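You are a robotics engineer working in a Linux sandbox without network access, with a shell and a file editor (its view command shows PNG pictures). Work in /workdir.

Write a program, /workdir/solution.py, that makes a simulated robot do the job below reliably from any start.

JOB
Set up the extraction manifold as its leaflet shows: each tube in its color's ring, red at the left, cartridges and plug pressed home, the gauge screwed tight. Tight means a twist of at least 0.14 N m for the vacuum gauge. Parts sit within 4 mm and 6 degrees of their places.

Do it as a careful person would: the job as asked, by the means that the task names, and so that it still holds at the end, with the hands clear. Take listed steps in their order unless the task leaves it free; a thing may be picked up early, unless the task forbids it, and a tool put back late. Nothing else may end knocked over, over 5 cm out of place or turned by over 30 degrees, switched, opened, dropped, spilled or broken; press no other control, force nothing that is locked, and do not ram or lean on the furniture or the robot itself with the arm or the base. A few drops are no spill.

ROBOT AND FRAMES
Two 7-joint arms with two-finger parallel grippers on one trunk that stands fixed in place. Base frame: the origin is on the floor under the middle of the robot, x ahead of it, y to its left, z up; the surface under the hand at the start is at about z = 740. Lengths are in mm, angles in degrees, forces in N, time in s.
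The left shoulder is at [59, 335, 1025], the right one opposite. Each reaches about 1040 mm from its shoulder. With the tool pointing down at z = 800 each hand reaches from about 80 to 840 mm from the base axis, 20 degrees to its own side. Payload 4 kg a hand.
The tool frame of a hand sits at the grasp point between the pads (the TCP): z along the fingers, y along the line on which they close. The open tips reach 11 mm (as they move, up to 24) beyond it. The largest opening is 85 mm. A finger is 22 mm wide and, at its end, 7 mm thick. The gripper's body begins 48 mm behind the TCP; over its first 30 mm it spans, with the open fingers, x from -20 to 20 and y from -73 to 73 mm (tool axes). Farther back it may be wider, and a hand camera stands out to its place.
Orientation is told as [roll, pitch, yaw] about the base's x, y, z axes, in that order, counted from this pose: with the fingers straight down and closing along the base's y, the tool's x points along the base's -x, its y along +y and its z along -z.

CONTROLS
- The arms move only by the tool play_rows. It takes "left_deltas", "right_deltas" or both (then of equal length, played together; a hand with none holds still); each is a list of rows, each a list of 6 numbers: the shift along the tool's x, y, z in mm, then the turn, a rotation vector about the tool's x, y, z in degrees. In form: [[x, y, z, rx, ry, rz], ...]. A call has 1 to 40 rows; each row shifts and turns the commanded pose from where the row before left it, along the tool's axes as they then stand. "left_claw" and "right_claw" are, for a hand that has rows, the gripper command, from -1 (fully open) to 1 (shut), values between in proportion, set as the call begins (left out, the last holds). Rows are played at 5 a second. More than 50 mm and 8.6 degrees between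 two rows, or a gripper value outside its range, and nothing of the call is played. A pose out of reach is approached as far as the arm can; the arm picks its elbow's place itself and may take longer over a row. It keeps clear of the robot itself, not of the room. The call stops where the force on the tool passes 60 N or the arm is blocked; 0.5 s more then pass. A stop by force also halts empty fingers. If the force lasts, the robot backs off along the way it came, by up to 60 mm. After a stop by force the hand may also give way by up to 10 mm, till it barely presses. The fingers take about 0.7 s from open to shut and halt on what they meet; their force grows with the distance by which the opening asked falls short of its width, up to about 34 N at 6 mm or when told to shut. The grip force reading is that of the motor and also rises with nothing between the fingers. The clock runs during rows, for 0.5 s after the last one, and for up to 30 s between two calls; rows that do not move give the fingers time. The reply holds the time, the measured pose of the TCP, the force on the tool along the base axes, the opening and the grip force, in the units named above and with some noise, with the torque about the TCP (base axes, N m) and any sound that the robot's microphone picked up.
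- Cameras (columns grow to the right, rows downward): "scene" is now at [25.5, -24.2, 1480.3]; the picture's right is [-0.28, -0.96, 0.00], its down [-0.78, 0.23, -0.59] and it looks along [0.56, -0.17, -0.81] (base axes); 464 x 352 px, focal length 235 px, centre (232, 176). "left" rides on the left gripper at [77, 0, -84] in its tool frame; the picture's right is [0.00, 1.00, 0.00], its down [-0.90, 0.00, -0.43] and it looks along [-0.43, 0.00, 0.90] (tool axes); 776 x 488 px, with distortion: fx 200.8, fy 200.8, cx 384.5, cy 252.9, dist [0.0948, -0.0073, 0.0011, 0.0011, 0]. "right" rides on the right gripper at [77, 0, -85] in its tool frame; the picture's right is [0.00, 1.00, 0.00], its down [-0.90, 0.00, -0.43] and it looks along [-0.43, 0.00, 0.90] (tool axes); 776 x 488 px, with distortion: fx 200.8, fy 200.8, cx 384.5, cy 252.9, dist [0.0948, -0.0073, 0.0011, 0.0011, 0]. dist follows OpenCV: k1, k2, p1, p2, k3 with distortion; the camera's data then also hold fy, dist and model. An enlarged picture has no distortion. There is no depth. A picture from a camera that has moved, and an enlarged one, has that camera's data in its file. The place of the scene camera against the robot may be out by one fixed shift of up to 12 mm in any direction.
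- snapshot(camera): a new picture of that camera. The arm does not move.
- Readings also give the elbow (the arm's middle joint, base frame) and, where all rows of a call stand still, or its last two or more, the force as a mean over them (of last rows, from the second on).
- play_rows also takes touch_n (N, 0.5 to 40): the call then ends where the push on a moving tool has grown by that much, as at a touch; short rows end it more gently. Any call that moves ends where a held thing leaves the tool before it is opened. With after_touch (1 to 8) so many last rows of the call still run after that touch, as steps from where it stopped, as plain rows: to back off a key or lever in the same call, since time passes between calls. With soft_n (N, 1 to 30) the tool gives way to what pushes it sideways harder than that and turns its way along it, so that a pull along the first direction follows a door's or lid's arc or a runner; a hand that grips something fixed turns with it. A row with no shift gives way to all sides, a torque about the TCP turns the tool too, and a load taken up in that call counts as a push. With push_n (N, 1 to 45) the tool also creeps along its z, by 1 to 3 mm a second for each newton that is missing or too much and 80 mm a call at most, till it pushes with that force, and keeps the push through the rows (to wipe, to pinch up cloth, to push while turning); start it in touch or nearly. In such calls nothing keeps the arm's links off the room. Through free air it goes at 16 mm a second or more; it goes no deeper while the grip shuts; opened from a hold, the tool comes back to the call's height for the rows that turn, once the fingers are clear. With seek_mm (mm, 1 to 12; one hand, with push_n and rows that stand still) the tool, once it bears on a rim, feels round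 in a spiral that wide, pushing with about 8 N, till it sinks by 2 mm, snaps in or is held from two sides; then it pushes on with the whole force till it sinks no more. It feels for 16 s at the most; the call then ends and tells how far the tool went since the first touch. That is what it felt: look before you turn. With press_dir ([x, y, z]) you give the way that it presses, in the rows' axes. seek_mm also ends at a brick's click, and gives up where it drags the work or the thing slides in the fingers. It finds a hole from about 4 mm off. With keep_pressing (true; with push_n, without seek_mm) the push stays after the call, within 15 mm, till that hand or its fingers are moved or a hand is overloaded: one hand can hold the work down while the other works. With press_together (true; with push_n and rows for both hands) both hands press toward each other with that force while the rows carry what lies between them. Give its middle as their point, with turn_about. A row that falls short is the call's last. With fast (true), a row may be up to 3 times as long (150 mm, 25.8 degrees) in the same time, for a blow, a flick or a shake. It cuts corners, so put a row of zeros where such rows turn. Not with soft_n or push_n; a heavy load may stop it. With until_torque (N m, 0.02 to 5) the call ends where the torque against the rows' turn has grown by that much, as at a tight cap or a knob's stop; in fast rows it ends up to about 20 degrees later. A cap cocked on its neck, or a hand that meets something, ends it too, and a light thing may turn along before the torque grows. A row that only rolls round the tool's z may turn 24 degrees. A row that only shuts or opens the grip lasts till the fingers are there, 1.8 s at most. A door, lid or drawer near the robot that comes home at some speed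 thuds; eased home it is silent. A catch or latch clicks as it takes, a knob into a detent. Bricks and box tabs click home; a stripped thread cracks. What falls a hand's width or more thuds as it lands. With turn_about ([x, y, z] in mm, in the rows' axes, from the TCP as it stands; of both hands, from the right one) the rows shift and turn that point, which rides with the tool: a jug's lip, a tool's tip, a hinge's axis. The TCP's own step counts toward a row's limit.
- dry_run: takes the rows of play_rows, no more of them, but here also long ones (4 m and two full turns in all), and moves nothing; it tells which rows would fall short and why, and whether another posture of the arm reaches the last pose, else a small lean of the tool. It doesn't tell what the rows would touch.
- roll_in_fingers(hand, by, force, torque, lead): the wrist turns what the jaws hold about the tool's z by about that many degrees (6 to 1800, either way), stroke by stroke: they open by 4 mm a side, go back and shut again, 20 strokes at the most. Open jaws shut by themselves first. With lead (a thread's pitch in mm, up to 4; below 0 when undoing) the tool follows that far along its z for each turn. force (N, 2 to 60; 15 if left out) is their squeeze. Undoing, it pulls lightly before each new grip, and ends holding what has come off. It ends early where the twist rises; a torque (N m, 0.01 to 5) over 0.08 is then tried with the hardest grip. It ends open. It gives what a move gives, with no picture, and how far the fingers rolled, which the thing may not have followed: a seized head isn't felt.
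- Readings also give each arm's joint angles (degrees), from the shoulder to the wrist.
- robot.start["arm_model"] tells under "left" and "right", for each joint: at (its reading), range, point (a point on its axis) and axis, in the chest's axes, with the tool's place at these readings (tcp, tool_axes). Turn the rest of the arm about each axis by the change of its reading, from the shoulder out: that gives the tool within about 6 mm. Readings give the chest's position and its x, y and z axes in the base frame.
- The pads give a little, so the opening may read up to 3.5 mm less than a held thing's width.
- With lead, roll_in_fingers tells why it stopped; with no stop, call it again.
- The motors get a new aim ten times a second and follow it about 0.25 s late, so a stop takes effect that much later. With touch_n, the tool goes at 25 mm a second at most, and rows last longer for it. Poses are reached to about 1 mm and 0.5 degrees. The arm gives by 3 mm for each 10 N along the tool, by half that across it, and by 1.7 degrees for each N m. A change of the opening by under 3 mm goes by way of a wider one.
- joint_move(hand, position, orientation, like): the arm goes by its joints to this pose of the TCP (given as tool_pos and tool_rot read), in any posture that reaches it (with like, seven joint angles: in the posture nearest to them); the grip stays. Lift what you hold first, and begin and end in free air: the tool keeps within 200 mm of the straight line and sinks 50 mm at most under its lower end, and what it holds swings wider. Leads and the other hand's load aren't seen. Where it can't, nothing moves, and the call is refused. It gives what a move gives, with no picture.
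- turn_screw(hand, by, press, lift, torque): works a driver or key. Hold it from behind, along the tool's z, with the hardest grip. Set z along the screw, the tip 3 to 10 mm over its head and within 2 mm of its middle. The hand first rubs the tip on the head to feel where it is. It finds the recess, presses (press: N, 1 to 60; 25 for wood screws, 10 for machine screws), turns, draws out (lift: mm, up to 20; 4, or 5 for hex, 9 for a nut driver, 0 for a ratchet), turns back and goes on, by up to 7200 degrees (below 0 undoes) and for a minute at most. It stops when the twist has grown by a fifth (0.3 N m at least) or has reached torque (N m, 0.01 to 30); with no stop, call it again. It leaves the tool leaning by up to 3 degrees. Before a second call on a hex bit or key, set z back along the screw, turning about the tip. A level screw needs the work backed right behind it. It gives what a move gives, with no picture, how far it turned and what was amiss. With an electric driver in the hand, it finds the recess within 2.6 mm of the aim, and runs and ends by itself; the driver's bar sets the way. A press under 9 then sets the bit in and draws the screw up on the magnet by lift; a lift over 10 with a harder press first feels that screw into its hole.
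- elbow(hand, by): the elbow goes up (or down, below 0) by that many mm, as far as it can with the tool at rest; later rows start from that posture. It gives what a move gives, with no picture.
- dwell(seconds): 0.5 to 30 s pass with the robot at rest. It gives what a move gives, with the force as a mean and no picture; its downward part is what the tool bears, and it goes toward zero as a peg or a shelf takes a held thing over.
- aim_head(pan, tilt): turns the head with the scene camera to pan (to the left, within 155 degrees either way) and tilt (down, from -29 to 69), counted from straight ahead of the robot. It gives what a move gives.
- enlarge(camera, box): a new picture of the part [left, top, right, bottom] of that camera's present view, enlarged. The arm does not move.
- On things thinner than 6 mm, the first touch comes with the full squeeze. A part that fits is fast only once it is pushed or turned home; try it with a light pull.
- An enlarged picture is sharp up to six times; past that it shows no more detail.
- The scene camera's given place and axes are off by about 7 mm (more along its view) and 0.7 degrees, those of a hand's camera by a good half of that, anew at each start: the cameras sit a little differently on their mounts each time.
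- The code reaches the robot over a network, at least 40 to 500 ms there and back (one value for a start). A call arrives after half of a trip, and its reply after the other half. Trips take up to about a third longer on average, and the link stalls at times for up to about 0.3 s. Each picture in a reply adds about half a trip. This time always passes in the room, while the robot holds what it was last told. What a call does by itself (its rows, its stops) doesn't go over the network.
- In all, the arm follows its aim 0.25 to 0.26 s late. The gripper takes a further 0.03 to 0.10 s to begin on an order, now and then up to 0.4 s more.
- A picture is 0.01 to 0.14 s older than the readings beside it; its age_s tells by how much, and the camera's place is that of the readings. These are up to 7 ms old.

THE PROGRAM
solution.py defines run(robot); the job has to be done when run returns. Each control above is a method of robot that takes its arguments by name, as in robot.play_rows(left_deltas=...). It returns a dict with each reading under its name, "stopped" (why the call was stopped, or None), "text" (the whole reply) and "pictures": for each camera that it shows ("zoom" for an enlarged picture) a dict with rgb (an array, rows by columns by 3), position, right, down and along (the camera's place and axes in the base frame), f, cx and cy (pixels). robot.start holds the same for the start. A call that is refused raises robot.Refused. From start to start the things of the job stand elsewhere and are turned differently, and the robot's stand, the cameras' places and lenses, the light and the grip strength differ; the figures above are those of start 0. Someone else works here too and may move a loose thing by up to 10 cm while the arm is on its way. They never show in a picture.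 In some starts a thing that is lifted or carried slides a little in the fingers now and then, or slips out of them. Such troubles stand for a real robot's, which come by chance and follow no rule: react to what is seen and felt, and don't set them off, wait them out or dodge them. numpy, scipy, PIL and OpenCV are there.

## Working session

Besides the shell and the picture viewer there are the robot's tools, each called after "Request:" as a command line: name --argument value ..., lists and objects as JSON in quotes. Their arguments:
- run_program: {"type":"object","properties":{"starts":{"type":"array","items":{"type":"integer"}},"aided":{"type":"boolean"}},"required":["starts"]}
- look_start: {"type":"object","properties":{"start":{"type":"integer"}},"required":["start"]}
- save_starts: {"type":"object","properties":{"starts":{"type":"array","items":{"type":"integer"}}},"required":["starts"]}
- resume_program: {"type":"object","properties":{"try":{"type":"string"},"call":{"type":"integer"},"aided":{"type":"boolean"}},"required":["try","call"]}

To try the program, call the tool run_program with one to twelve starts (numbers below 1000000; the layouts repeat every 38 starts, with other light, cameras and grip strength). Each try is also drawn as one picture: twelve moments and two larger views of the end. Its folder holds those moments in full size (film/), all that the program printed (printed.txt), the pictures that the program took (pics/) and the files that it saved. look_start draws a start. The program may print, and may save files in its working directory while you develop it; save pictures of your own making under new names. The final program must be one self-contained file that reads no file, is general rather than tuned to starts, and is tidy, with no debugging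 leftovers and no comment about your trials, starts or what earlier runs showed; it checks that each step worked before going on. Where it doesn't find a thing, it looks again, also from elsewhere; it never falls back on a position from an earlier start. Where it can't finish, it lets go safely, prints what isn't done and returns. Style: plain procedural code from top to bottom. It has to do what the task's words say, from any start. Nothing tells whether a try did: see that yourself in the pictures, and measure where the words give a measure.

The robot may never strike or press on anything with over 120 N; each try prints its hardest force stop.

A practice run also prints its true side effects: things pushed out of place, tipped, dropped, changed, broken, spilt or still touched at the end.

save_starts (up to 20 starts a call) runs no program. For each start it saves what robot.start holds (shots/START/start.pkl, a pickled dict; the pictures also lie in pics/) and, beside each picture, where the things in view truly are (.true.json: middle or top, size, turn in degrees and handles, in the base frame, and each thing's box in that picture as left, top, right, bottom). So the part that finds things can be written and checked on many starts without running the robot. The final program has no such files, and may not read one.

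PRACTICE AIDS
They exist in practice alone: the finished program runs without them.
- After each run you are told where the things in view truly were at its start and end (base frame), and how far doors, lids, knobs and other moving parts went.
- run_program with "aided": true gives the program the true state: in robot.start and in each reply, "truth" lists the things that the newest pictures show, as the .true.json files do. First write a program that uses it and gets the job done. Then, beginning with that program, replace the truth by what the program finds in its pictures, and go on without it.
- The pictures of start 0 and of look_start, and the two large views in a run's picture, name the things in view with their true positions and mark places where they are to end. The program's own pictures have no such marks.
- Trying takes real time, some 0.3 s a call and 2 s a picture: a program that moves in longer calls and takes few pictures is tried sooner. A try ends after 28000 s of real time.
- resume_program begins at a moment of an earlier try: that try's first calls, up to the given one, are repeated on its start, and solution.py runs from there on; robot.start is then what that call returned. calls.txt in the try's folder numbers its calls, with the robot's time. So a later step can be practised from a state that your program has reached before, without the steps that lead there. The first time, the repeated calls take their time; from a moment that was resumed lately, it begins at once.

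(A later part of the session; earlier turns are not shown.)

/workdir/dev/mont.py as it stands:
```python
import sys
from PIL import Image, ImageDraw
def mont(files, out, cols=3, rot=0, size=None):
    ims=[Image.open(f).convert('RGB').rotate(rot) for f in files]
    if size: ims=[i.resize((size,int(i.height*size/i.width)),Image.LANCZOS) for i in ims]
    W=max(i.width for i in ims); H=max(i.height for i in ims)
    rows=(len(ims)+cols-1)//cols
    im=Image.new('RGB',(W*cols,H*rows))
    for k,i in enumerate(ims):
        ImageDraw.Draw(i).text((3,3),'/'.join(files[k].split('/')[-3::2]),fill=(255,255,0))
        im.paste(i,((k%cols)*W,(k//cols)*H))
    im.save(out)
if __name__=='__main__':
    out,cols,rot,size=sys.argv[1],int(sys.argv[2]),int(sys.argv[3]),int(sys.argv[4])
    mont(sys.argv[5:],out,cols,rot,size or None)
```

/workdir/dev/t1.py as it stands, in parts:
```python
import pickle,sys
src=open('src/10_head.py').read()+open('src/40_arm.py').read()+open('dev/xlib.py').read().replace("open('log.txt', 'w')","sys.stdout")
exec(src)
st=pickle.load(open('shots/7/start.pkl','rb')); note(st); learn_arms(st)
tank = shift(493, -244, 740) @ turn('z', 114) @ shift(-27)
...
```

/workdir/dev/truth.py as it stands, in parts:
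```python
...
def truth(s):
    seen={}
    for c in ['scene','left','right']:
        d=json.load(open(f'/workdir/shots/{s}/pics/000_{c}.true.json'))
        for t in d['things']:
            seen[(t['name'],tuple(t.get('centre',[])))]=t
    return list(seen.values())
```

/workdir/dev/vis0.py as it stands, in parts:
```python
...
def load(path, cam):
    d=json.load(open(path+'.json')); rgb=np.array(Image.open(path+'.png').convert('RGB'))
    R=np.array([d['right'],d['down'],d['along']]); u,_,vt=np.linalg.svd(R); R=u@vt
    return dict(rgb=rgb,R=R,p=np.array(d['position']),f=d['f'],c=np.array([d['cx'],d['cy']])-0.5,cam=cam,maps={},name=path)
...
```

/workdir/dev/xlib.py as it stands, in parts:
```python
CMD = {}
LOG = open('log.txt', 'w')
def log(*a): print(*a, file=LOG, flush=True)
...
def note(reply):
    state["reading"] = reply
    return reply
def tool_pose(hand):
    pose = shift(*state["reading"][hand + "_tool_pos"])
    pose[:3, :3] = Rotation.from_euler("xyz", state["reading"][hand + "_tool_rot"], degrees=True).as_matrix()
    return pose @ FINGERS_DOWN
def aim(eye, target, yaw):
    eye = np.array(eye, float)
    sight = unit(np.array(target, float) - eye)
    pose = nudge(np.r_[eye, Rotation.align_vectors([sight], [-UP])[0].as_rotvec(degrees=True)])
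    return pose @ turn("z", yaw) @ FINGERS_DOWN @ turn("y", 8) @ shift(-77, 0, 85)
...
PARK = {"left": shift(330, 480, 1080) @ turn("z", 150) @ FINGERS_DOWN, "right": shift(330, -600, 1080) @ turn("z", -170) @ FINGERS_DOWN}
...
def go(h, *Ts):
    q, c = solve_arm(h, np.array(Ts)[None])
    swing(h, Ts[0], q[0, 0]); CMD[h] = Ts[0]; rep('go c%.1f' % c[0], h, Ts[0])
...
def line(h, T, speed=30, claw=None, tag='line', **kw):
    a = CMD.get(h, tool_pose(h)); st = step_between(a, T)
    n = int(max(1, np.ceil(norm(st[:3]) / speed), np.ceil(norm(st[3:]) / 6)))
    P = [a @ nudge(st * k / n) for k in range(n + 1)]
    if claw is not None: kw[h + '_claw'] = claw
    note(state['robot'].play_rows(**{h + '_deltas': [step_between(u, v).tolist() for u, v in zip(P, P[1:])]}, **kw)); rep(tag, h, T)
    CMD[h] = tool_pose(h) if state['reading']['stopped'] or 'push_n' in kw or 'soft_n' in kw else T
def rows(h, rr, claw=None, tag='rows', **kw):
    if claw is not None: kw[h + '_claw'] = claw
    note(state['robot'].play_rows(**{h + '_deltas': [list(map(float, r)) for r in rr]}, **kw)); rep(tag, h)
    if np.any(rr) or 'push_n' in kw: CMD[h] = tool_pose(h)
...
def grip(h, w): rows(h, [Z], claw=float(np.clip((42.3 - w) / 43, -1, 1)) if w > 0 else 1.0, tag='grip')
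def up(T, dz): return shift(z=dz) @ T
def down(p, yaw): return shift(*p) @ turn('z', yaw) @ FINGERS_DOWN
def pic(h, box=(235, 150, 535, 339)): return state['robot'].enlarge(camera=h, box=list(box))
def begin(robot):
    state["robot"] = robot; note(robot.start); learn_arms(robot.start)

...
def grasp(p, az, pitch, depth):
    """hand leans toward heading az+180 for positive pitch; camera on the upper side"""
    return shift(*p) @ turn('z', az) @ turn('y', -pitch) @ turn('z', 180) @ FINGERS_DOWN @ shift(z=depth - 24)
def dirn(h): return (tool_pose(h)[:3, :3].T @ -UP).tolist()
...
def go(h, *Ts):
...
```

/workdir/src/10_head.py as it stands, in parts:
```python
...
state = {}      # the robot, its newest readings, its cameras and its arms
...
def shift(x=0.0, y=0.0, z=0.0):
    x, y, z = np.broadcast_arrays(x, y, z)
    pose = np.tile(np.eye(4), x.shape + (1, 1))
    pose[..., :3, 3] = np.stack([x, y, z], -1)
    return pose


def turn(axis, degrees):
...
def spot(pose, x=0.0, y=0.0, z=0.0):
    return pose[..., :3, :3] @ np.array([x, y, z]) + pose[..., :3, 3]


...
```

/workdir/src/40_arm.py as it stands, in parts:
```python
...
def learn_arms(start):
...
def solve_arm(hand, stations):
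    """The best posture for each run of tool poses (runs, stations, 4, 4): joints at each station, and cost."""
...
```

```bash
cd /workdir && d=$(ls -d runs/*_start7 | tail -1); cat $d/log.txt | cut -c1-200 | sed 's/err None//; s/stopped in row.*changed/TOUCH/' | tail -52; tail -1 $d/calls.txt; python dev/mont.py pics/a.png 4 0 400 $d/pics/*_zoom.png
```

```text
REFUSED [   5.5   62.4  -52.3   38.6 -146.5  -68.8 -153.1] [  21.71   25.19  -32.33   96.48   35.7    78.23 -131.44] [0.05]
hop ok 1 [ 862.66   19.73 1072.45] [ 0.16  0.34  1.11  0.62  0.26  1.19 -1.43]
hop refused 2 [ 789.05  168.37 1205.36] [  11.99   47.51  -44.31   61.75  -73.62   -9.99 -144.44]
line right t188.6 p [ 786.5  168.5 1205. ] err [ 1.9  0.  -1.8 -0.2  0.6 -0.1] F [0.1, 1.2, 0.4] M [-0.02, -0.02, -0.07] w 16.0 20.3  []
[11.0, 48.3, -46.0, 62.4, -69.9, -10.1, -146.8]
hop refused 3 [ 572.65  260.99 1149.08] [  15.23   40.07  -40.32   73.33  -37.18   19.42 -140.11]
line right t192.0 p [ 573.9  262.5 1149.6] err [-1.4 -0.1  1.5  0.4 -0.1 -0. ] F [0.0, -0.2, -0.4] M [0.0, 0.03, 0.03] w 16.0 21.1  []
[17.4, 39.5, -35.8, 73.3, -44.2, 20.3, -135.0]
hop ok 4 [419.27 125.08 990.29] [ 0.53  0.07  1.42  0.29 -1.16 -0.62  1.07]
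hop ok 5 [ 422.29 -149.1   980.63] [ 1.99 -0.19  3.03  0.02 -0.7  -1.03  1.04]
go c0.1 right t197.6 p [ 422.6 -148.6  981. ] err [-0.1 -0.5 -0.5  0.1  0.2 -0.2] F [0.4, -0.7, -0.3] M [0.02, 0.0, -0.05] w 16.0 20.7  []
line right t199.2 p [ 421.8 -149.3  838.3] err [-0.2  0.5  0.3 -0.   0.1 -0.2] F [-0.9, -0.7, -0.9] M [-0.01, 0.01, 0.0] w 16.0 20.5  []
line right t200.9 p [ 421.9 -149.   823. ] err [ 2.9  0.3 -6.8  0.1  0.2 -0.2] F [1.0, -1.2, -0.3] M [-0.04, -0.06, 0.0] w 15.6 20.7 TOUCH ['hear
push4 right t202.4 p [ 421.9 -148.9  823. ]  F [-0.63, -1.09, 4.57] M [-0.03, 0.01, -0.06] w 15.6 20.6  []
push8 right t204.0 p [ 421.9 -148.9  823. ]  F [-1.52, -1.29, 7.16] M [-0.05, 0.02, -0.02] w 15.6 21.1  []
push12 right t205.6 p [ 421.9 -148.8  822.9]  F [-2.06, -1.7, 11.11] M [-0.1, 0.04, -0.01] w 15.6 21.1  []
push16 right t207.2 p [ 421.7 -148.6  820.8]  F [-2.73, -1.84, 14.08] M [-0.15, 0.04, -0.03] w 15.6 20.6  []
pull right t208.3 p [ 421.7 -148.6  820.8]  F [-0.1, -0.7, -0.2] M [-0.01, 0.05, 0.02] w 15.6 20.0 TOUCH []
rows right t209.4 p [ 421.8 -148.7  820.9]  F [-0.05, -0.54, 0.07] M [-0.04, -0.08, 0.03] w 15.6 20.9  []
pull right t210.7 p [ 421.9 -148.7  820.9]  F [-0.2, 0.1, -0.4] M [0.01, -0.02, 0.0] w 15.6 20.9 TOUCH []
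rows right t211.9 p [ 421.9 -148.7  820.9]  F [-0.32, 0.06, -0.38] M [0.0, -0.07, 0.04] w 15.6 21.1  []
grip right t212.9 p [ 421.9 -148.7  821. ]  F [0.15, -0.12, 0.13] M [-0.01, 0.01, -0.01] w 26.8 0.1  []
line right t214.8 p [ 422.7 -149.   981.1] err [ 0.3 -0.4 -0.4  0.1 -0.1  0.1] F [-0.2, -0.4, 1.2] M [-0.03, 0.01, 0.01] w 26.8 0.1  []
REFUSED [  24.4   24.6  -27.8   96.6   34.3   76.7 -129.9] [  21.25   72.16 -180.      0.    161.13   99.78   64.33] [inf]
hop ok 1 [ 483.88   61.35 1074.3 ] [ 2.43 -0.51  4.64 -0.38 -1.77 -2.02  0.45]
hop ok 2 [ 516.88  180.55 1225.3 ] [ 1.66 -1.13  5.88 -0.86 -3.93 -3.23  0.01]
hop ok 3 [ 617.06  155.42 1303.79] [ 0.39 -1.14  7.42 -0.04 -6.1  -3.35 -2.14]
hop ok 4 [ 727.18   73.15 1192.2 ] [-0.18  0.55  8.26  2.18 -8.16 -1.16 -3.58]
hop refused 5 [737.    36.5  968.85] [  21.25   72.16 -180.      0.    161.13   99.78   64.33]
line right t228.4 p [ 732.3   50.8 1053.3] err [ 42.3  -4.7 -74.5  -9.5   5.4   8. ] F [-0.5, -0.4, 0.5] M [0.01, 0.01, -0.02] w 26.8 0.1  []
[23.7, 66.6, -142.3, 1.5, 124.2, 94.3, 51.1]
go cinf right t228.4 p [ 732.3   50.8 1053.3] err [ 42.3  -4.7 -74.5  -9.5   5.4   8. ] F [-0.5, -0.4, 0.5] M [0.01, 0.01, -0.02] w 26.8 0.1  []
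line right t230.1 p [747.7  61.2 918.9] err [ 52.3  10.7 -71.5  -9.6   5.4   8. ] F [0.2, -0.1, 1.5] M [-0.02, 0.01, 0.02] w 53.5 0.0  []
line right t232.2 p [751.4  64.5 883.9] err [ 55.4  14.4 -70.3  -9.5   5.4   8. ] F [-0.1, -0.2, -0.6] M [-0.03, -0.03, 0.04] w 53.5 0.2  []
grip right t233.6 p [751.6  64.7 884.8]  F [-0.01, 0.02, 0.09] M [-0.01, -0.02, 0.03] w 0.0 16.9  []
line right t235.6 p [ 731.2   51.6 1052.4] err [ 42.8  -5.8 -73.3  -9.4   5.3   8. ] F [1.0, 0.0, 0.6] M [-0.05, -0.02, -0.03] w 0.0 16.8  []
rows right t236.8 p [ 731.7   51.2 1052.8]  F [0.17, -0.08, -0.1] M [-0.03, -0.01, -0.04] w 0.0 16.8  []
go c0.0 right t246.3 p [ 470.9 -129.6  986. ] err [ 0.  -0.3 -0.1  0.1 -0.1  0. ] F [0.2, -0.2, 0.3] M [-0.01, -0.02, 0.0] w 0.0 16.9  []
line right t247.9 p [ 471.1 -129.1  843.5] err [-0.5 -0.7  0.2  0.   0.  -0.1] F [0.0, 0.3, -0.6] M [-0.03, -0.01, 0.03] w 0.0 16.6  []
line right t249.5 p [ 471.9 -129.4  821.3] err [ 0.4 -1.3 -0.3  0.1  0.  -0. ] F [0.0, -0.4, -0.1] M [0.02, 0.0, 0.03] w 0.0 16.8  []
push3 right t251.1 p [ 471.7 -129.1  816. ]  F [0.1, -0.14, 0.89] M [-0.05, 0.01, -0.02] w 0.0 17.2  []
push6 right t252.7 p [ 471.7 -129.1  816. ]  F [-0.82, -1.06, 5.7] M [0.0, 0.06, -0.02] w 0.0 16.7  []
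grip right t254.6 p [ 471.6 -129.   816.1]  F [0.1, 0.15, 0.17] M [-0.01, 0.02, 0.05] w 50.4 0.0  []
line right t256.8 p [ 470.8 -130.3  932.8] err [-0.5  0.   3.1  0.  -0.1 -0. ] F [0.1, -0.5, -0.7] M [0.01, -0.04, -0.01] w 50.4 0.0  []
137 256.9 s enlarge
```

```bash
cd /workdir && grep -n "214.8\|212.9" runs/013_start7/calls.txt; grep "t200.9" runs/013_start7/log.txt | cut -c150-; cat > dev/x3.py <<'EOF'
def run(robot):
    begin(robot)
    tank = shift(493, -244, 740) @ turn('z', 114) @ shift(-27)
    go('right', PARK['right'])
    h = 'left'
    G = grasp((737, 43, 781), -80, 25, 5); A = up(G, 130)
    go(h, A, G); line(h, up(G, 35), claw=-0.25); pic(h); line(h, G, touch_n=5); grip(h, 0); line(h, A); rows(h, [Z] * 3); pic(h)
    P = grasp(spot(tank, 134, -26, 49 + 29), 294, 25, 5)
    go(h, up(P, 150), P); line(h, up(P, 8)); pic(h)
    line(h, up(P, -15), touch_n=2, speed=1.5)
    for n in (3, 6):
        rows(h, [Z] * 5, push_n=n, press_dir=dirn(h), tag='push%d' % n)
    pic(h); grip(h, 50); pic(h); line(h, up(P, 100)); pic(h)
    go('right', aim((330, -300, 900), spot(tank, 134, -26, 60), 40)); pic('right', (345, 150, 425, 200))
EOF
cat src/10_head.py src/40_arm.py dev/xlib.py dev/x3.py > solution.py
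```

```text
113:113 212.9 s play_rows
114:114 214.8 s play_rows
 (right hand): the force on the tool changed ['heard: snap']
```

Request:
resume_program --try "013_start7" --call 114

```text
start 7: the program ran to its end; ended at 263 s after 28 calls; force stops 0; side effects: none; picture: runs/014_start7/film.png
truly, at the start (base frame, mm): glass manifold tank middle [493.0, -244.0, 788.0], turned 114.0 degrees; tube rack middle [666.0, -502.0, 780.0], turned -17.0 degrees; manifold lid middle [697.0, -302.0, 767.0], turned -75.0 degrees; red collection tube middle [643.0, 46.0, 782.0], turned -92.0 degrees; yellow collection tube middle [555.0, 48.0, 782.0], turned -92.0 degrees; green collection tube middle [687.0, 45.0, 782.0], turned -92.0 degrees; blue collection tube middle [599.0, 47.0, 782.0], turned -92.0 degrees; extraction cartridge middle [385.0, -35.0, 749.0], turned -139.0 degrees; extraction cartridge middle [600.0, 0.0, 782.0], turned -92.0 degrees; extraction cartridge middle [644.0, 0.0, 782.0], turned -92.0 degrees; extraction cartridge middle [688.0, -2.0, 782.0], turned -92.0 degrees; vacuum gauge middle [737.0, 43.0, 770.0], turned -92.0 degrees; vent plug middle [755.0, 1.0, 759.0], turned -79.0 degrees; parts holder middle [647.0, 22.0, 756.0], turned -92.0 degrees; cover nut middle [625.0, -722.0, 847.0], turned -90.0 degrees; manifold leaflet middle [917.0, -240.0, 873.0], turned -91.0 degrees
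truly, at the end (base frame, mm): glass manifold tank middle [493.0, -243.0, 788.0], turned 114.0 degrees; tube rack middle [504.0, -268.0, 794.0], turned 114.0 degrees; manifold lid middle [503.0, -269.0, 844.0], turned -66.0 degrees; red collection tube middle [643.0, 46.0, 782.0], turned -91.0 degrees; yellow collection tube middle [555.0, 48.0, 782.0], turned -91.0 degrees; green collection tube middle [687.0, 45.0, 782.0], turned -92.0 degrees; blue collection tube middle [480.0, -216.0, 795.0], turned -66.0 degrees; extraction cartridge middle [385.0, -35.0, 749.0], turned -139.0 degrees; extraction cartridge middle [526.0, -321.0, 898.0], turned 114.0 degrees; extraction cartridge middle [644.0, 0.0, 782.0], turned -92.0 degrees; extraction cartridge middle [684.0, -3.0, 782.0], turned -92.0 degrees; vacuum gauge middle [473.0, -135.0, 804.0], turned -77.0 degrees; vent plug middle [426.0, -156.0, 796.0], turned 156.0 degrees; parts holder middle [646.0, 22.0, 756.0], turned -91.0 degrees
```

```bash
cd /workdir && d=$(ls -d runs/*_start7 | tail -1); cat $d/log.txt | cut -c1-200 | sed 's/err None//; s/stopped in row.*changed/TOUCH/' | tail -52; tail -4 $d/calls.txt; python dev/mont.py pics/a.png 4 0 400 $d/pics/*_zoom.png
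```

```text
go c0.1 right t223.1 p [ 330.  -600.  1080.5] err [ 0.   0.  -0.5 -0.  -0.2 -0.1] F [0.3, 0.8, -0.4] M [0.0, 0.02, -0.01] w 26.8 0.2  []
go c0.0 left t228.0 p [735.5  51.2 928.3] err [-0.2  0.1 -0.2  0.2  0.   0.2] F [0.2, -0.7, 0.9] M [-0.01, 0.05, 0.02] w 85.3 0.1  []
line left t229.4 p [735.9  51.3 834.1] err [ 0.1 -0.4 -0.9  0.2  0.1  0.1] F [0.7, 0.1, 0.2] M [0.02, 0.03, 0.0] w 53.3 0.0  []
line left t231.5 p [736.6  51.2 802. ] err [ 1.5 -1.  -3.5  0.2  0.1  0.1] F [0.2, -0.1, 4.6] M [0.01, 0.18, 0.01] w 53.5 1.2  []
grip left t233.2 p [735.7  51.1 801.3]  F [-0.95, 0.46, 4.59] M [-0.07, 0.05, 0.01] w 39.1 20.0  []
line left t234.8 p [734.3  50.1 927.5] err [ 0.2  1.4  0.9  0.2 -0.2  0. ] F [0.1, -0.6, -1.5] M [-0.02, -0.01, -0.03] w 39.1 20.7  []
rows left t235.9 p [734.9  50.5 928.2]  F [0.0, -0.02, -0.57] M [-0.01, 0.0, 0.03] w 39.1 20.3  []
go c0.3 left t240.2 p [ 469.8 -128.3  986. ] err [ 0.2  0.1 -0.8  0.   0.1  0.2] F [-0.6, 0.2, 0.5] M [0.02, -0.02, 0.0] w 39.1 20.4  []
line left t241.8 p [ 469.4 -128.9  844.1] err [ 0.6  0.7 -0.7 -0.1  0.1  0.2] F [0.2, -0.6, 0.2] M [0.06, 0.0, 0.03] w 39.1 20.2  []
line left t243.8 p [ 470.2 -127.8  835.5] err [  6.1  -0.4 -14.   -0.    0.1   0.1] F [-0.4, 0.6, -0.2] M [-0.03, 0.02, 0.04] w 39.1 21.0 TOUCH  [
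push3 left t245.4 p [ 470.2 -127.8  835.5]  F [-0.95, 0.98, 2.51] M [0.06, 0.02, 0.01] w 39.1 21.1  []
push6 left t246.9 p [ 470.1 -127.7  835.5]  F [-1.47, 1.99, 5.09] M [0.05, 0.05, 0.02] w 39.1 20.3  []
grip left t248.4 p [ 470.2 -127.7  835.6]  F [-0.13, 0.48, 0.06] M [0.0, 0.01, -0.02] w 49.7 0.0  []
line left t249.9 p [ 469.5 -128.8  932.3] err [-1.   0.6  2.7 -0.2 -0.1 -0.1] F [0.6, -0.4, 0.1] M [-0.01, 0.03, -0.04] w 49.7 0.0  []
REFUSED [-45.2   9.9  -0.2  89.2   0.2  81.1  55.1] [ 11.69  37.33  52.41 149.88 -94.17  85.69 -17.36] [inf]
hop ok 1 [ 340.89 -471.44 1007.05] [-0.58 -0.19  0.28  0.16  0.47  0.28  0.79]
hop ok 2 [ 351.64 -353.65  978.99] [-1.16 -0.77 -0.44  0.73  0.95 -0.03  0.38]
hop ok 3 [ 370.32 -269.54  967.71] [-0.23 -0.76  1.14  1.09  1.02  0.55  0.97]
hop ok 4 [ 394.67 -225.32  949.34] [-1.41 -1.75 -0.38  1.36  1.7  -0.87  0.36]
hop refused 5 [ 411.64 -221.55  918.28] [ 11.69  37.33  52.41 149.88 -94.17  85.69 -17.36]
line right t262.9 p [ 409.6 -223.7  927.3] err [-5.9  1.2 -7.3 -4.4 -0.5 -6.9] F [0.8, -0.8, -0.1] M [0.0, 0.04, -0.01] w 26.8 0.0  []
[-77.4, 64.2, -83.3, 144.7, -56.3, -9.9, -53.5]
go cinf right t262.9 p [ 409.6 -223.7  927.3] err [-5.9  1.2 -7.3 -4.4 -0.5 -6.9] F [0.8, -0.8, -0.1] M [0.0, 0.04, -0.01] w 26.8 0.0  []
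137 255.2 s joint_move
138 256.9 s joint_move
139 262.9 s play_rows
140 262.9 s enlarge
```

View /workdir/pics/a.png

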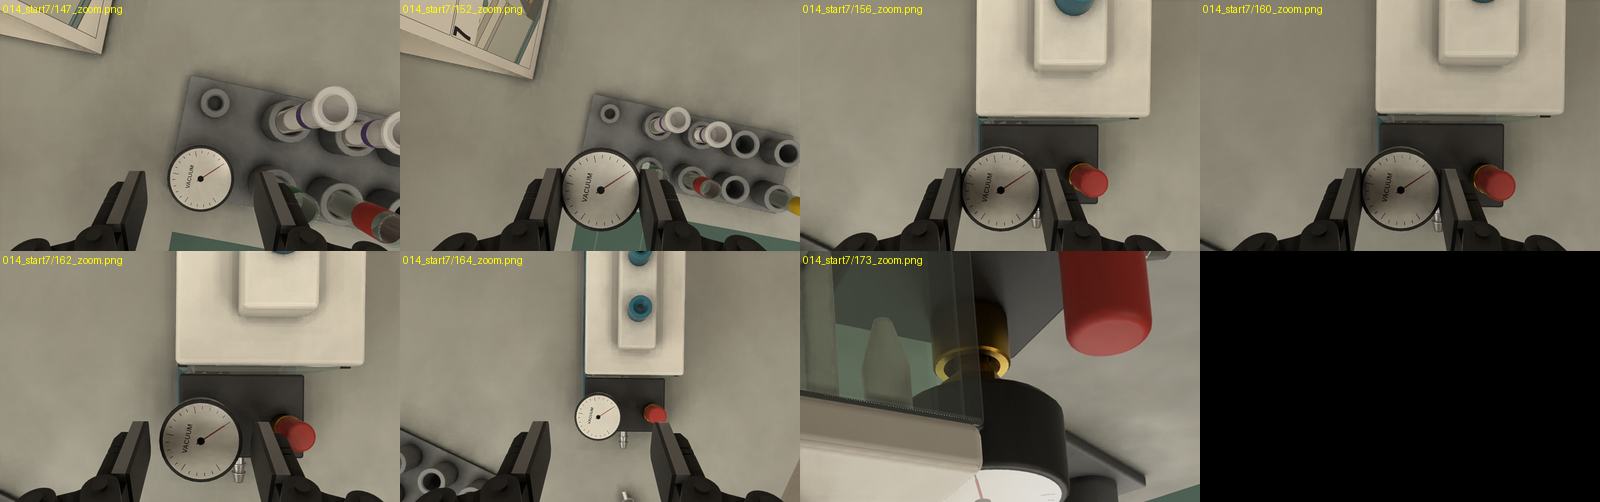

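```bash
cd /workdir && grep "249.9" runs/014_start7/calls.txt; cat > dev/x4.py <<'EOF'
def run(robot):
    begin(robot)
    tank = shift(493, -243.5, 740) @ turn('z', 114) @ shift(-27)
    h = 'left'
    G = down((473, -135, 822 - 12 + 24), 294)
    go(h, up(G, 80), G); line(h, up(G, 20) @ turn('z', -32)); line(h, G @ turn('z', -32), touch_n=4)
    for k in range(30):
        grip(h, 0)
        rows(h, [[0, 0, 0, 0, 0, 8]] * 8, push_n=3, until_torque=0.08, tag='stroke%d' % k)
        log('   yaw', state['reading'][h + '_tool_rot'])
        if state['reading']['stopped']: log(state['reading']['stopped']); break
        if k % 4 == 0: pic(h)
        grip(h, 48)
        z = spot(tool_pose(h))[2] - spot(G)[2]
        CMD.pop(h, None); line(h, up(G, z) @ turn('z', -32), tag='back')
    pic(h)
    for k in range(8):
        rows(h, [[0, 0, 0, 0, 0, 1]] * 2 + [Z] * 3, tag='tight'); log('   yaw', state['reading'][h + '_tool_rot'], [l for l in state['reading']['text'].split('\n') if 'left' in l and 'torque' in l])
    pic(h); grip(h, 50); line(h, up(tool_pose(h), 100)); pic(h)
EOF
cat src/10_head.py src/40_arm.py dev/xlib.py dev/x4.py > solution.py
```

```text
133 249.9 s play_rows
```

Request:
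resume_program --try "014_start7" --call 133

```text
start 7: the program ran to its end; ended at 377 s after 74 calls; force stops 0; side effects: none; picture: runs/015_start7/film.png
truly, at the start (base frame, mm): glass manifold tank middle [493.0, -244.0, 788.0], turned 114.0 degrees; tube rack middle [666.0, -502.0, 780.0], turned -17.0 degrees; manifold lid middle [697.0, -302.0, 767.0], turned -75.0 degrees; red collection tube middle [643.0, 46.0, 782.0], turned -92.0 degrees; yellow collection tube middle [555.0, 48.0, 782.0], turned -92.0 degrees; green collection tube middle [687.0, 45.0, 782.0], turned -92.0 degrees; blue collection tube middle [599.0, 47.0, 782.0], turned -92.0 degrees; extraction cartridge middle [385.0, -35.0, 749.0], turned -139.0 degrees; extraction cartridge middle [600.0, 0.0, 782.0], turned -92.0 degrees; extraction cartridge middle [644.0, 0.0, 782.0], turned -92.0 degrees; extraction cartridge middle [688.0, -2.0, 782.0], turned -92.0 degrees; vacuum gauge middle [737.0, 43.0, 770.0], turned -92.0 degrees; vent plug middle [755.0, 1.0, 759.0], turned -79.0 degrees; parts holder middle [647.0, 22.0, 756.0], turned -92.0 degrees; cover nut middle [625.0, -722.0, 847.0], turned -90.0 degrees; manifold leaflet middle [917.0, -240.0, 873.0], turned -91.0 degrees
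truly, at the end (base frame, mm): glass manifold tank middle [493.0, -244.0, 788.0], turned 114.0 degrees; tube rack middle [504.0, -268.0, 794.0], turned 114.0 degrees; manifold lid middle [504.0, -269.0, 844.0], turned -67.0 degrees; red collection tube middle [643.0, 46.0, 782.0], turned -91.0 degrees; yellow collection tube middle [555.0, 48.0, 782.0], turned -91.0 degrees; extraction cartridge middle [385.0, -35.0, 749.0], turned -139.0 degrees; extraction cartridge middle [526.0, -321.0, 899.0], turned 114.0 degrees; extraction cartridge middle [644.0, 0.0, 782.0], turned -92.0 degrees; vacuum gauge middle [473.0, -135.0, 801.0], turned 154.0 degrees; vent plug middle [425.0, -156.0, 796.0], turned 156.0 degrees; parts holder middle [646.0, 22.0, 756.0], turned -91.0 degrees; pump head cover middle [625.0, -780.0, 838.0], turned -90.0 degrees; rotor spider middle [619.0, -780.0, 833.0], turned -90.0 degrees
```

```bash
cd /workdir && d=$(ls -d runs/*_start7 | tail -1); cat $d/log.txt | grep -v "^back\|^grip" | cut -c1-220 | sed 's/err None//; s/stopped in row.*changed/TOUCH/' | tail -62; tail -1 $d/calls.txt; python dev/mont.py pics/a.png 4 0 400 $d/pics/*_zoom.png
```

```text
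go c1.0 left t260.1 p [ 472.6 -135.4  914. ] err [-0.2 -0.5  0.  -0.4 -0.   0.1] F [0.1, 0.3, 0.7] M [-0.03, 0.0, 0.0] w 49.8 0.0  []
line left t261.8 p [ 473.5 -135.1  854.1] err [-0.5  0.2 -0.1 -0.1  0.2  0. ] F [-0.6, 0.5, -0.2] M [0.06, 0.04, 0.02] w 49.8 0.0  []
line left t263.2 p [ 472.7 -134.9  833.9] err [ 0.3 -0.1  0.1 -0.1  0.3  0.1] F [0.2, -0.2, 0.4] M [0.01, 0.02, 0.02] w 49.8 0.0  []
stroke0 left t266.4 p [ 473.1 -134.7  834.5]  F [-1.2, 0.7, 2.8] M [-0.02, 0.01, 0.04] w 39.1 20.7  []
   yaw [0.1, 0.0, -98.2]
stroke1 left t274.0 p [ 473.2 -135.3  833.1]  F [-1.3, 2.2, 2.5] M [0.01, -0.02, 0.04] w 39.4 20.5  []
   yaw [0.1, 0.1, -97.9]
stroke2 left t281.5 p [ 473.2 -135.   830.9]  F [0.2, 1.6, 1.8] M [0.01, 0.03, -0.01] w 39.1 20.7  []
   yaw [-0.1, 0.1, -98.2]
stroke3 left t288.7 p [ 473.5 -134.7  829.3]  F [0.5, 0.1, 2.9] M [0.02, 0.02, -0.03] w 39.4 20.8  []
   yaw [-0.4, 0.1, -97.8]
stroke4 left t295.8 p [ 472.9 -135.5  828. ]  F [0.6, -2.1, 3.8] M [-0.02, 0.02, 0.02] w 39.4 21.5  []
   yaw [0.1, -0.4, -98.1]
stroke5 left t303.4 p [ 473.1 -135.2  826. ]  F [-0.5, -0.1, 3.3] M [0.01, 0.01, 0.03] w 39.9 20.4  []
   yaw [0.3, 0.3, -98.0]
stroke6 left t310.3 p [ 473.  -135.3  823.9]  F [-0.2, 1.6, 2.5] M [0.01, 0.0, 0.0] w 39.7 20.8  []
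   yaw [-0.3, -0.1, -97.9]
stroke7 left t317.8 p [ 473.  -135.2  822.7]  F [-0.3, 1.1, 2.8] M [0.03, -0.03, -0.02] w 39.5 20.6  []
   yaw [0.0, 0.0, -97.6]
stroke8 left t326.1 p [ 473.  -135.3  822.8]  F [0.1, 0.1, 3.2] M [0.02, 0.05, 0.0] w 40.1 21.2  []
   yaw [0.1, -0.3, -98.0]
stroke9 left t333.9 p [ 472.9 -134.7  822.6]  F [-0.4, -0.2, 3.5] M [0.02, -0.05, 0.01] w 39.7 20.4  []
   yaw [0.2, 0.1, -98.3]
stroke10 left t341.9 p [ 472.9 -135.2  822.8]  F [0.4, -0.5, 3.0] M [0.04, 0.0, -0.01] w 39.9 21.0  []
   yaw [0.1, 0.2, -97.6]
stroke11 left t348.9 p [ 473.1 -135.3  822.5]  F [0.3, 0.2, 2.3] M [0.02, 0.02, -0.01] w 39.2 20.5  []
   yaw [-0.1, 0.0, -98.2]
stroke12 left t355.8 p [ 473.  -134.7  822.6]  F [-0.8, -0.4, 1.2] M [0.06, 0.02, 0.01] w 40.1 20.3  []
   yaw [0.0, -0.2, -97.9]
stroke13 left t362.0 p [ 473.1 -135.4  822.8]  F [0.1, 0.1, 1.4] M [-0.06, 0.06, 0.08] w 39.7 20.7 stopped in row 2 (left hand): the torque grew by the amount  []
   yaw [-0.2, 0.3, -34.5]
stopped in row 2 (left hand): the torque grew by the amount asked; the commanded pose is now the measured one
tight left t363.7 p [ 473.1 -135.5  822.7]  F [0.06, -0.09, 0.41] M [0.01, 0.0, 0.02] w 39.7 21.1  []
   yaw [-0.2, 0.3, -36.6] ['left_torque: [0.01, 0.0, 0.02]']
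tight left t365.3 p [ 473.1 -135.5  822.7]  F [-0.39, -0.51, 0.0] M [0.04, -0.02, -0.01] w 39.7 21.2  []
   yaw [-0.2, 0.3, -38.4] ['left_torque: [0.04, -0.02, -0.01]']
tight left t366.8 p [ 473.1 -135.5  822.7]  F [-0.13, -0.33, 0.02] M [-0.03, -0.02, 0.01] w 39.7 21.2  []
   yaw [-0.2, 0.3, -40.5] ['left_torque: [-0.03, -0.02, 0.01]']
tight left t368.4 p [ 473.1 -135.5  822.7]  F [0.12, 0.3, -0.03] M [-0.02, 0.01, 0.0] w 39.7 20.8  []
   yaw [-0.2, 0.3, -42.5] ['left_torque: [-0.02, 0.01, 0.0]']
tight left t370.0 p [ 473.1 -135.5  822.7]  F [0.39, 0.26, -0.21] M [-0.03, -0.02, 0.01] w 39.7 20.8  []
   yaw [-0.2, 0.3, -44.3] ['left_torque: [-0.03, -0.02, 0.01]']
tight left t371.6 p [ 473.1 -135.5  822.7]  F [0.04, -0.14, 0.02] M [0.0, -0.01, -0.01] w 39.7 20.4  []
   yaw [-0.2, 0.3, -46.6] ['left_torque: [0.0, -0.01, -0.01]']
tight left t373.1 p [ 473.1 -135.5  822.7]  F [-0.2, 0.0, 0.06] M [-0.03, 0.02, 0.02] w 39.7 20.7  []
   yaw [-0.2, 0.3, -48.4] ['left_torque: [-0.03, 0.02, 0.02]']
tight left t374.7 p [ 473.1 -135.5  822.7]  F [0.57, -0.19, 0.14] M [-0.02, 0.0, 0.04] w 39.7 20.6  []
   yaw [-0.2, 0.3, -50.5] ['left_torque: [-0.02, 0.0, 0.04]']
line left t377.3 p [ 472.6 -135.7  922.9] err [ 0.2 -0.5 -0.2  0.   0.   0. ] F [0.0, -0.6, -0.5] M [-0.01, 0.0, -0.01] w 50.2 0.2  []
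207 377.4 s enlarge
```

View /workdir/pics/a.png

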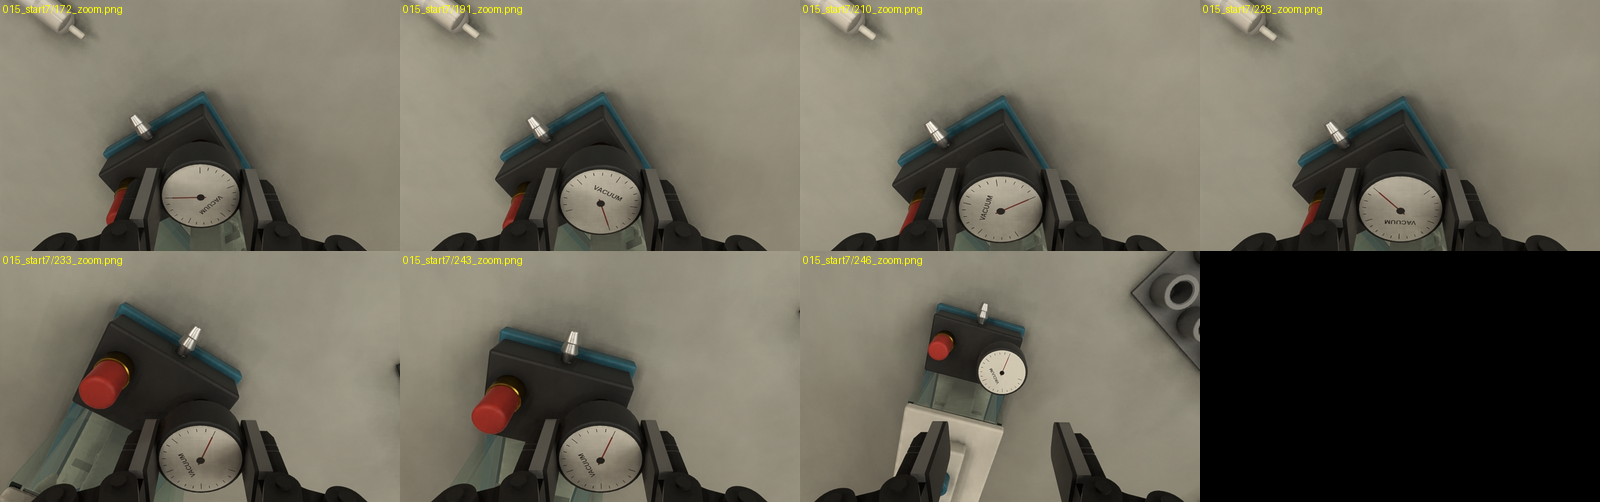

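```bash
cd /workdir && cat > dev/x4.py <<'EOF'
def run(robot):
    begin(robot)
    h = 'left'
    G = down((473, -135, 819 - 13 + 24), 294)
    line(h, up(G, 20) @ turn('z', -32)); line(h, G @ turn('z', -32), touch_n=4)
    for k in range(30):
        grip(h, 0)
        line(h, up(G, -0.22 * (k + 1)) @ turn('z', 32), until_torque=0.13, tag='stroke%d' % k)
        log('   yaw', state['reading'][h + '_tool_rot'])
        if state['reading']['stopped']: log(state['reading']['text']); break
        grip(h, 48)
        line(h, up(G, -0.22 * (k + 1)) @ turn('z', -32), tag='back')
    pic(h)
    log(robot.dwell(seconds=1)['text'])
    for k in range(9):
        rows(h, [[0, 0, 0, 0, 0, 1]] * 2 + [Z] * 2, tag='tight'); log('   yaw', state['reading'][h + '_tool_rot'], [robot.dwell(seconds=0.5)['left_torque'][2] for i in range(3)])
    pic(h); grip(h, 50); line(h, up(tool_pose(h), 100)); pic(h)
EOF
cat src/10_head.py src/40_arm.py dev/xlib.py dev/x4.py > solution.py
```

```text
(no output)
```

Request:
resume_program --try "015_start7" --call 206

```text
start 7: the program ran to its end; ended at 448 s after 54 calls; force stops 0; side effects: none; picture: runs/016_start7/film.png
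truly, at the start (base frame, mm): glass manifold tank middle [493.0, -244.0, 788.0], turned 114.0 degrees; tube rack middle [666.0, -502.0, 780.0], turned -17.0 degrees; manifold lid middle [697.0, -302.0, 767.0], turned -75.0 degrees; red collection tube middle [643.0, 46.0, 782.0], turned -92.0 degrees; yellow collection tube middle [555.0, 48.0, 782.0], turned -92.0 degrees; green collection tube middle [687.0, 45.0, 782.0], turned -92.0 degrees; blue collection tube middle [599.0, 47.0, 782.0], turned -92.0 degrees; extraction cartridge middle [385.0, -35.0, 749.0], turned -139.0 degrees; extraction cartridge middle [600.0, 0.0, 782.0], turned -92.0 degrees; extraction cartridge middle [644.0, 0.0, 782.0], turned -92.0 degrees; extraction cartridge middle [688.0, -2.0, 782.0], turned -92.0 degrees; vacuum gauge middle [737.0, 43.0, 770.0], turned -92.0 degrees; vent plug middle [755.0, 1.0, 759.0], turned -79.0 degrees; parts holder middle [647.0, 22.0, 756.0], turned -92.0 degrees; cover nut middle [625.0, -722.0, 847.0], turned -90.0 degrees; manifold leaflet middle [917.0, -240.0, 873.0], turned -91.0 degrees
truly, at the end (base frame, mm): glass manifold tank middle [493.0, -244.0, 788.0], turned 114.0 degrees; tube rack middle [504.0, -268.0, 794.0], turned 114.0 degrees; manifold lid middle [504.0, -269.0, 844.0], turned -67.0 degrees; red collection tube middle [643.0, 46.0, 782.0], turned -91.0 degrees; yellow collection tube middle [555.0, 48.0, 782.0], turned -91.0 degrees; green collection tube middle [687.0, 45.0, 782.0], turned -92.0 degrees; extraction cartridge middle [385.0, -35.0, 749.0], turned -139.0 degrees; extraction cartridge middle [527.0, -321.0, 899.0], turned 114.0 degrees; extraction cartridge middle [644.0, 0.0, 782.0], turned -92.0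 degrees; extraction cartridge middle [684.0, -3.0, 782.0], turned -92.0 degrees; vacuum gauge middle [473.0, -135.0, 800.0], turned -77.0 degrees; vent plug middle [426.0, -156.0, 796.0], turned 156.0 degrees; parts holder middle [646.0, 22.0, 756.0], turned -91.0 degrees; pump head cover middle [625.0, -780.0, 838.0], turned -90.0 degrees; rotor spider middle [619.0, -780.0, 833.0], turned -90.0 degrees
```

```bash
cd /workdir && d=$(ls -d runs/*_start7 | tail -1); cat $d/log.txt | grep -v "^back\|^grip\|^right\|^chest\|^head\|elbow\|joint" | cut -c1-220 | sed 's/err None//; s/stopped in row.*changed/TOUCH/' | tail -62; tail -1 $d/calls.txt; python dev/mont.py pics/a.png 4 0 400 $d/pics/*_zoom.png
```

```text
line left t382.0 p [ 473.1 -134.8  849.7] err [ 0.   0.2  0.3  0.1  0.2 -0.2] F [0.1, 0.3, 0.7] M [-0.03, 0.0, 0.0] w 50.2 0.0  []
line left t383.4 p [ 473.1 -134.8  829.7] err [ 0.   0.2  0.3  0.1  0.2 -0.1] F [-0.7, 0.6, -0.6] M [0.05, 0.02, 0.01] w 50.2 0.0  []
stroke0 left t387.7 p [ 473.5 -134.7  829.9] err [ 0.4  0.5 -0.1  0.2  0.2 -0.1] F [0.2, 2.5, 0.4] M [0.03, -0.01, 0.0] w 39.7 20.2  []
   yaw [-0.2, 0.2, -97.9]
stroke1 left t395.7 p [ 473.3 -135.1  830.4] err [-0.1  0.3 -0.8  0.1 -0.  -0.4] F [-0.6, -0.4, 3.0] M [0.0, -0.01, 0.06] w 39.4 20.8  []
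   yaw [-0.1, 0.0, -97.6]
stroke2 left t402.6 p [ 473.3 -135.   829.7] err [  0.    0.3  -0.4   0.1  -0.1 -39. ] F [0.2, 0.0, 0.3] M [0.04, -0.01, -0.15] w 39.6 21.1 stopped in row 6 (left hand): the torque grew by the amount  []
   yaw [-0.1, -0.1, -59.0]
t: 402.6
left_tool_pos: [473.3, -135.0, 829.7]
left_tool_rot: [-0.1, -0.1, -59.0]
left_force: [0.2, 0.0, 0.3]
left_torque: [0.04, -0.01, -0.15]
left_gripper_width: 39.6
left_grasp_force: 21.1
stopped in row 6 (left hand): the torque grew by the amount asked; the commanded pose is now the measured one
t: 404.3
left_tool_pos: [473.3, -135.0, 829.7]
left_tool_rot: [-0.1, -0.1, -59.0]
left_force: [0.6, 0.5, 0.0]
left_mean force: [-0.05, -0.12, 0.04]
left_torque: [0.05, 0.01, -0.18]
left_gripper_width: 39.6
left_grasp_force: 20.7
tight left t405.6 p [ 473.3 -135.   829.7]  F [-0.61, -0.16, -0.4] M [-0.03, 0.03, 0.17] w 39.6 21.0  []
   yaw [-0.1, -0.1, -60.4] [0.18, 0.18, 0.13]
tight left t410.2 p [ 473.3 -135.   829.7]  F [-0.57, 0.08, 0.34] M [0.0, 0.01, 0.17] w 39.6 20.8  []
   yaw [-0.1, -0.1, -62.2] [0.17, 0.18, 0.14]
tight left t414.8 p [ 473.3 -135.   829.7]  F [-0.4, 0.19, -0.05] M [0.0, -0.01, 0.19] w 39.6 20.7  []
   yaw [-0.1, -0.1, -64.4] [0.15, 0.25, 0.19]
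tight left t419.3 p [ 473.3 -135.   829.7]  F [-0.21, -0.11, -0.41] M [-0.03, 0.02, 0.19] w 39.6 20.5  []
   yaw [-0.1, -0.1, -66.2] [0.2, 0.24, 0.17]
tight left t423.9 p [ 473.3 -135.   829.7]  F [0.17, -0.21, -0.21] M [0.0, 0.03, 0.22] w 39.6 20.4  []
   yaw [-0.1, -0.1, -68.4] [0.25, 0.21, 0.18]
tight left t428.5 p [ 473.4 -135.   829.7]  F [0.25, -0.5, -0.1] M [-0.03, 0.02, 0.23] w 39.6 20.5  []
   yaw [-0.1, -0.1, -69.9] [0.21, 0.22, 0.22]
tight left t433.0 p [ 473.4 -135.   829.7]  F [-0.07, -0.2, 0.0] M [0.03, 0.01, 0.2] w 39.6 20.5  []
   yaw [-0.1, -0.1, -72.0] [0.24, 0.22, 0.25]
tight left t437.7 p [ 473.4 -135.   829.7]  F [-0.15, -0.09, 0.04] M [0.02, 0.0, 0.24] w 39.6 20.7  []
   yaw [-0.2, -0.1, -74.0] [0.23, 0.24, 0.23]
tight left t442.2 p [ 473.4 -135.1  829.7]  F [-0.22, -0.29, 0.26] M [0.03, -0.03, 0.35] w 39.6 21.3  []
   yaw [-0.1, -0.1, -75.9] [0.27, 0.36, 0.25]
line left t447.9 p [ 472.9 -135.7  928.8] err [-0.5 -0.6  1.  -0.1 -0.2  0.5] F [-0.8, 0.9, -0.5] M [-0.06, -0.01, 0.0] w 50.4 0.1  []
260 447.9 s enlarge
```

```bash
cd /workdir
cat > dev/t2.py <<'EOF'
import pickle,sys
src=open('src/10_head.py').read()+open('src/40_arm.py').read()+open('dev/xlib.py').read().replace("open('log.txt', 'w')","sys.stdout")
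exec(src)
sys.path.insert(0,'.')
from dev.truth import truth
C=np.array([t['centre'] for s in range(38) for t in truth(s) if 'cartridge' in t['name'] and t['tilt']>10]); print('lying cartridges',C.min(0),C.max(0))
st=pickle.load(open('shots/7/start.pkl','rb')); note(st); learn_arms(st)
SURVEY = {"right": [((400, -330, 1160), (520, -330), -30), ((450, -30, 1160), (570, -90), -90), ((620, -200, 1160), (570, -150), -180), ((540, -470, 1140), (570, -330), 90)],
          "left": [((430, -90, 1160), (510, -50), 90), ((480, 130, 1160), (650, 110), 30), ((620, 10, 1160), (560, 20), 180), ((610, 280, 1120), (650, 100), -90)]}
X,Y=np.meshgrid(np.arange(850,249,-50),np.arange(350,-651,-50),indexing='ij'); P=np.stack([X,Y,0*X+780],-1); n=0
for h in SURVEY:
    for eye,t,yaw in SURVEY[h]:
        T=aim(eye,(*t,760),yaw); print(h,*solve_arm(h,T[None,None]),spot(T))
        Cm=T@shift(77,0,-85)@turn('y',-25.5); q=(P-spot(Cm))@Cm[:3,:3]; u=q[...,1]/q[...,2]*397+388; v=-q[...,0]/q[...,2]*397+400
        n=n+((u>10)&(u<766)&(v>10)&(v<470))
print('   ',Y[0]//50)
for x,r in zip(X[:,0],n): print(x,''.join('%4d'%k for k in r))
EOF
python dev/t2.py
```

```text
lying cartridges [ 375. -163.  749.] [743. 133. 768.]
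right [[[-50.45  13.24 -54.12  90.53   7.42  71.76 146.86]]] [0.21] [ 480.7  -362.21 1085.14]
right [[[  1.39  16.2  -44.29  88.15  24.27  69.36  41.29]]] [0.04] [ 475.65 -107.25 1079.2 ]
right [[[ -3.32  27.16 -27.38  68.8    5.9   83.29 -22.06]]] [0.02] [ 544.39 -188.81 1074.49]
right [[[-31.04  25.22 -29.35  73.36  -0.42  80.89 -85.82]]] [0.03] [ 546.16 -376.82 1073.41]
left [[[ 27.08  24.23 -30.34  74.65  20.25  76.11  32.96]]] [0.03] [ 447.9   -16.63 1073.68]
left [[[ -4.38  20.88 -34.25  78.    13.66  67.34 121.25]]] [0.03] [ 568.73  158.34 1093.08]
left [[[ 27.55  41.57 -19.41  41.55  13.63  99.64 -40.24]]] [0.31] [ 542.22   12.23 1075.74]
left [[[  -6.47   32.32  -24.22   64.55   -4.     75.32 -102.98]]] [0.02] [ 617.88  180.1  1064.21]
    [  7   6   5   4   3   2   1   0  -1  -2  -3  -4  -5  -6  -7  -8  -9 -10 -11 -12 -13]
850    0   0   2   3   3   4   4   5   5   6   6   6   5   3   2   1   1   0   0   0   0
800    0   1   2   2   3   4   4   5   5   6   6   6   5   4   3   1   1   1   0   0   0
750    1   1   2   2   4   5   5   6   6   7   7   7   6   4   2   2   1   1   0   0   0
700    1   2   3   3   5   6   6   7   7   8   8   7   7   4   3   3   2   1   0   0   0
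650    1   2   3   4   5   6   6   7   7   8   8   7   7   4   3   3   2   2   1   0   0
600    2   2   3   4   5   6   6   7   7   8   8   7   5   5   3   3   3   2   1   1   0
550    2   2   4   4   5   6   6   7   7   8   7   6   5   5   3   3   3   2   1   1   1
500    2   2   4   4   5   5   6   7   6   7   7   6   5   5   3   3   3   2   1   1   1
450    1   3   4   4   5   5   5   5   5   7   7   6   5   4   4   3   3   3   1   1   1
400    1   2   3   4   4   4   5   5   5   6   7   6   5   4   4   3   3   3   1   1   1
350    1   2   2   2   3   4   5   5   5   5   5   4   4   3   3   2   2   2   1   1   0
300    0   0   0   0   0   1   2   3   3   4   4   3   2   1   2   2   2   1   0   0   0
250    0   0   0   0   0   1   1   1   2   3   3   3   2   1   1   0   1   0   0   0   0
```

```bash
cd /workdir && cat > dev/survey_prog.py <<'EOF'
SURVEY = {"right": [((450, -380, 1160), (590, -400), -30), ((450, -30, 1160), (570, -90), -90), ((620, -200, 1160), (570, -150), -180), ((550, -490, 1140), (560, -370), 90)],
          "left": [((420, -90, 1160), (500, -60), 90), ((520, 150, 1160), (680, 140), 30), ((620, 10, 1160), (560, 20), 180), ((630, 290, 1120), (660, 130), -90)]}
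def run(robot):
    begin(robot)
    go('left', PARK['left'])
    for h in ('right', 'left'):
        for eye, target, yaw in SURVEY[h]:
            go(h, aim(eye, (*target, 760), yaw))
            robot.enlarge(camera=h, box=[175, 33, 595, 297])
        if h == 'right': go(h, PARK[h])
EOF
cat src/10_head.py src/40_arm.py dev/xlib.py dev/survey_prog.py > solution.py
```

```text
(no output)
```

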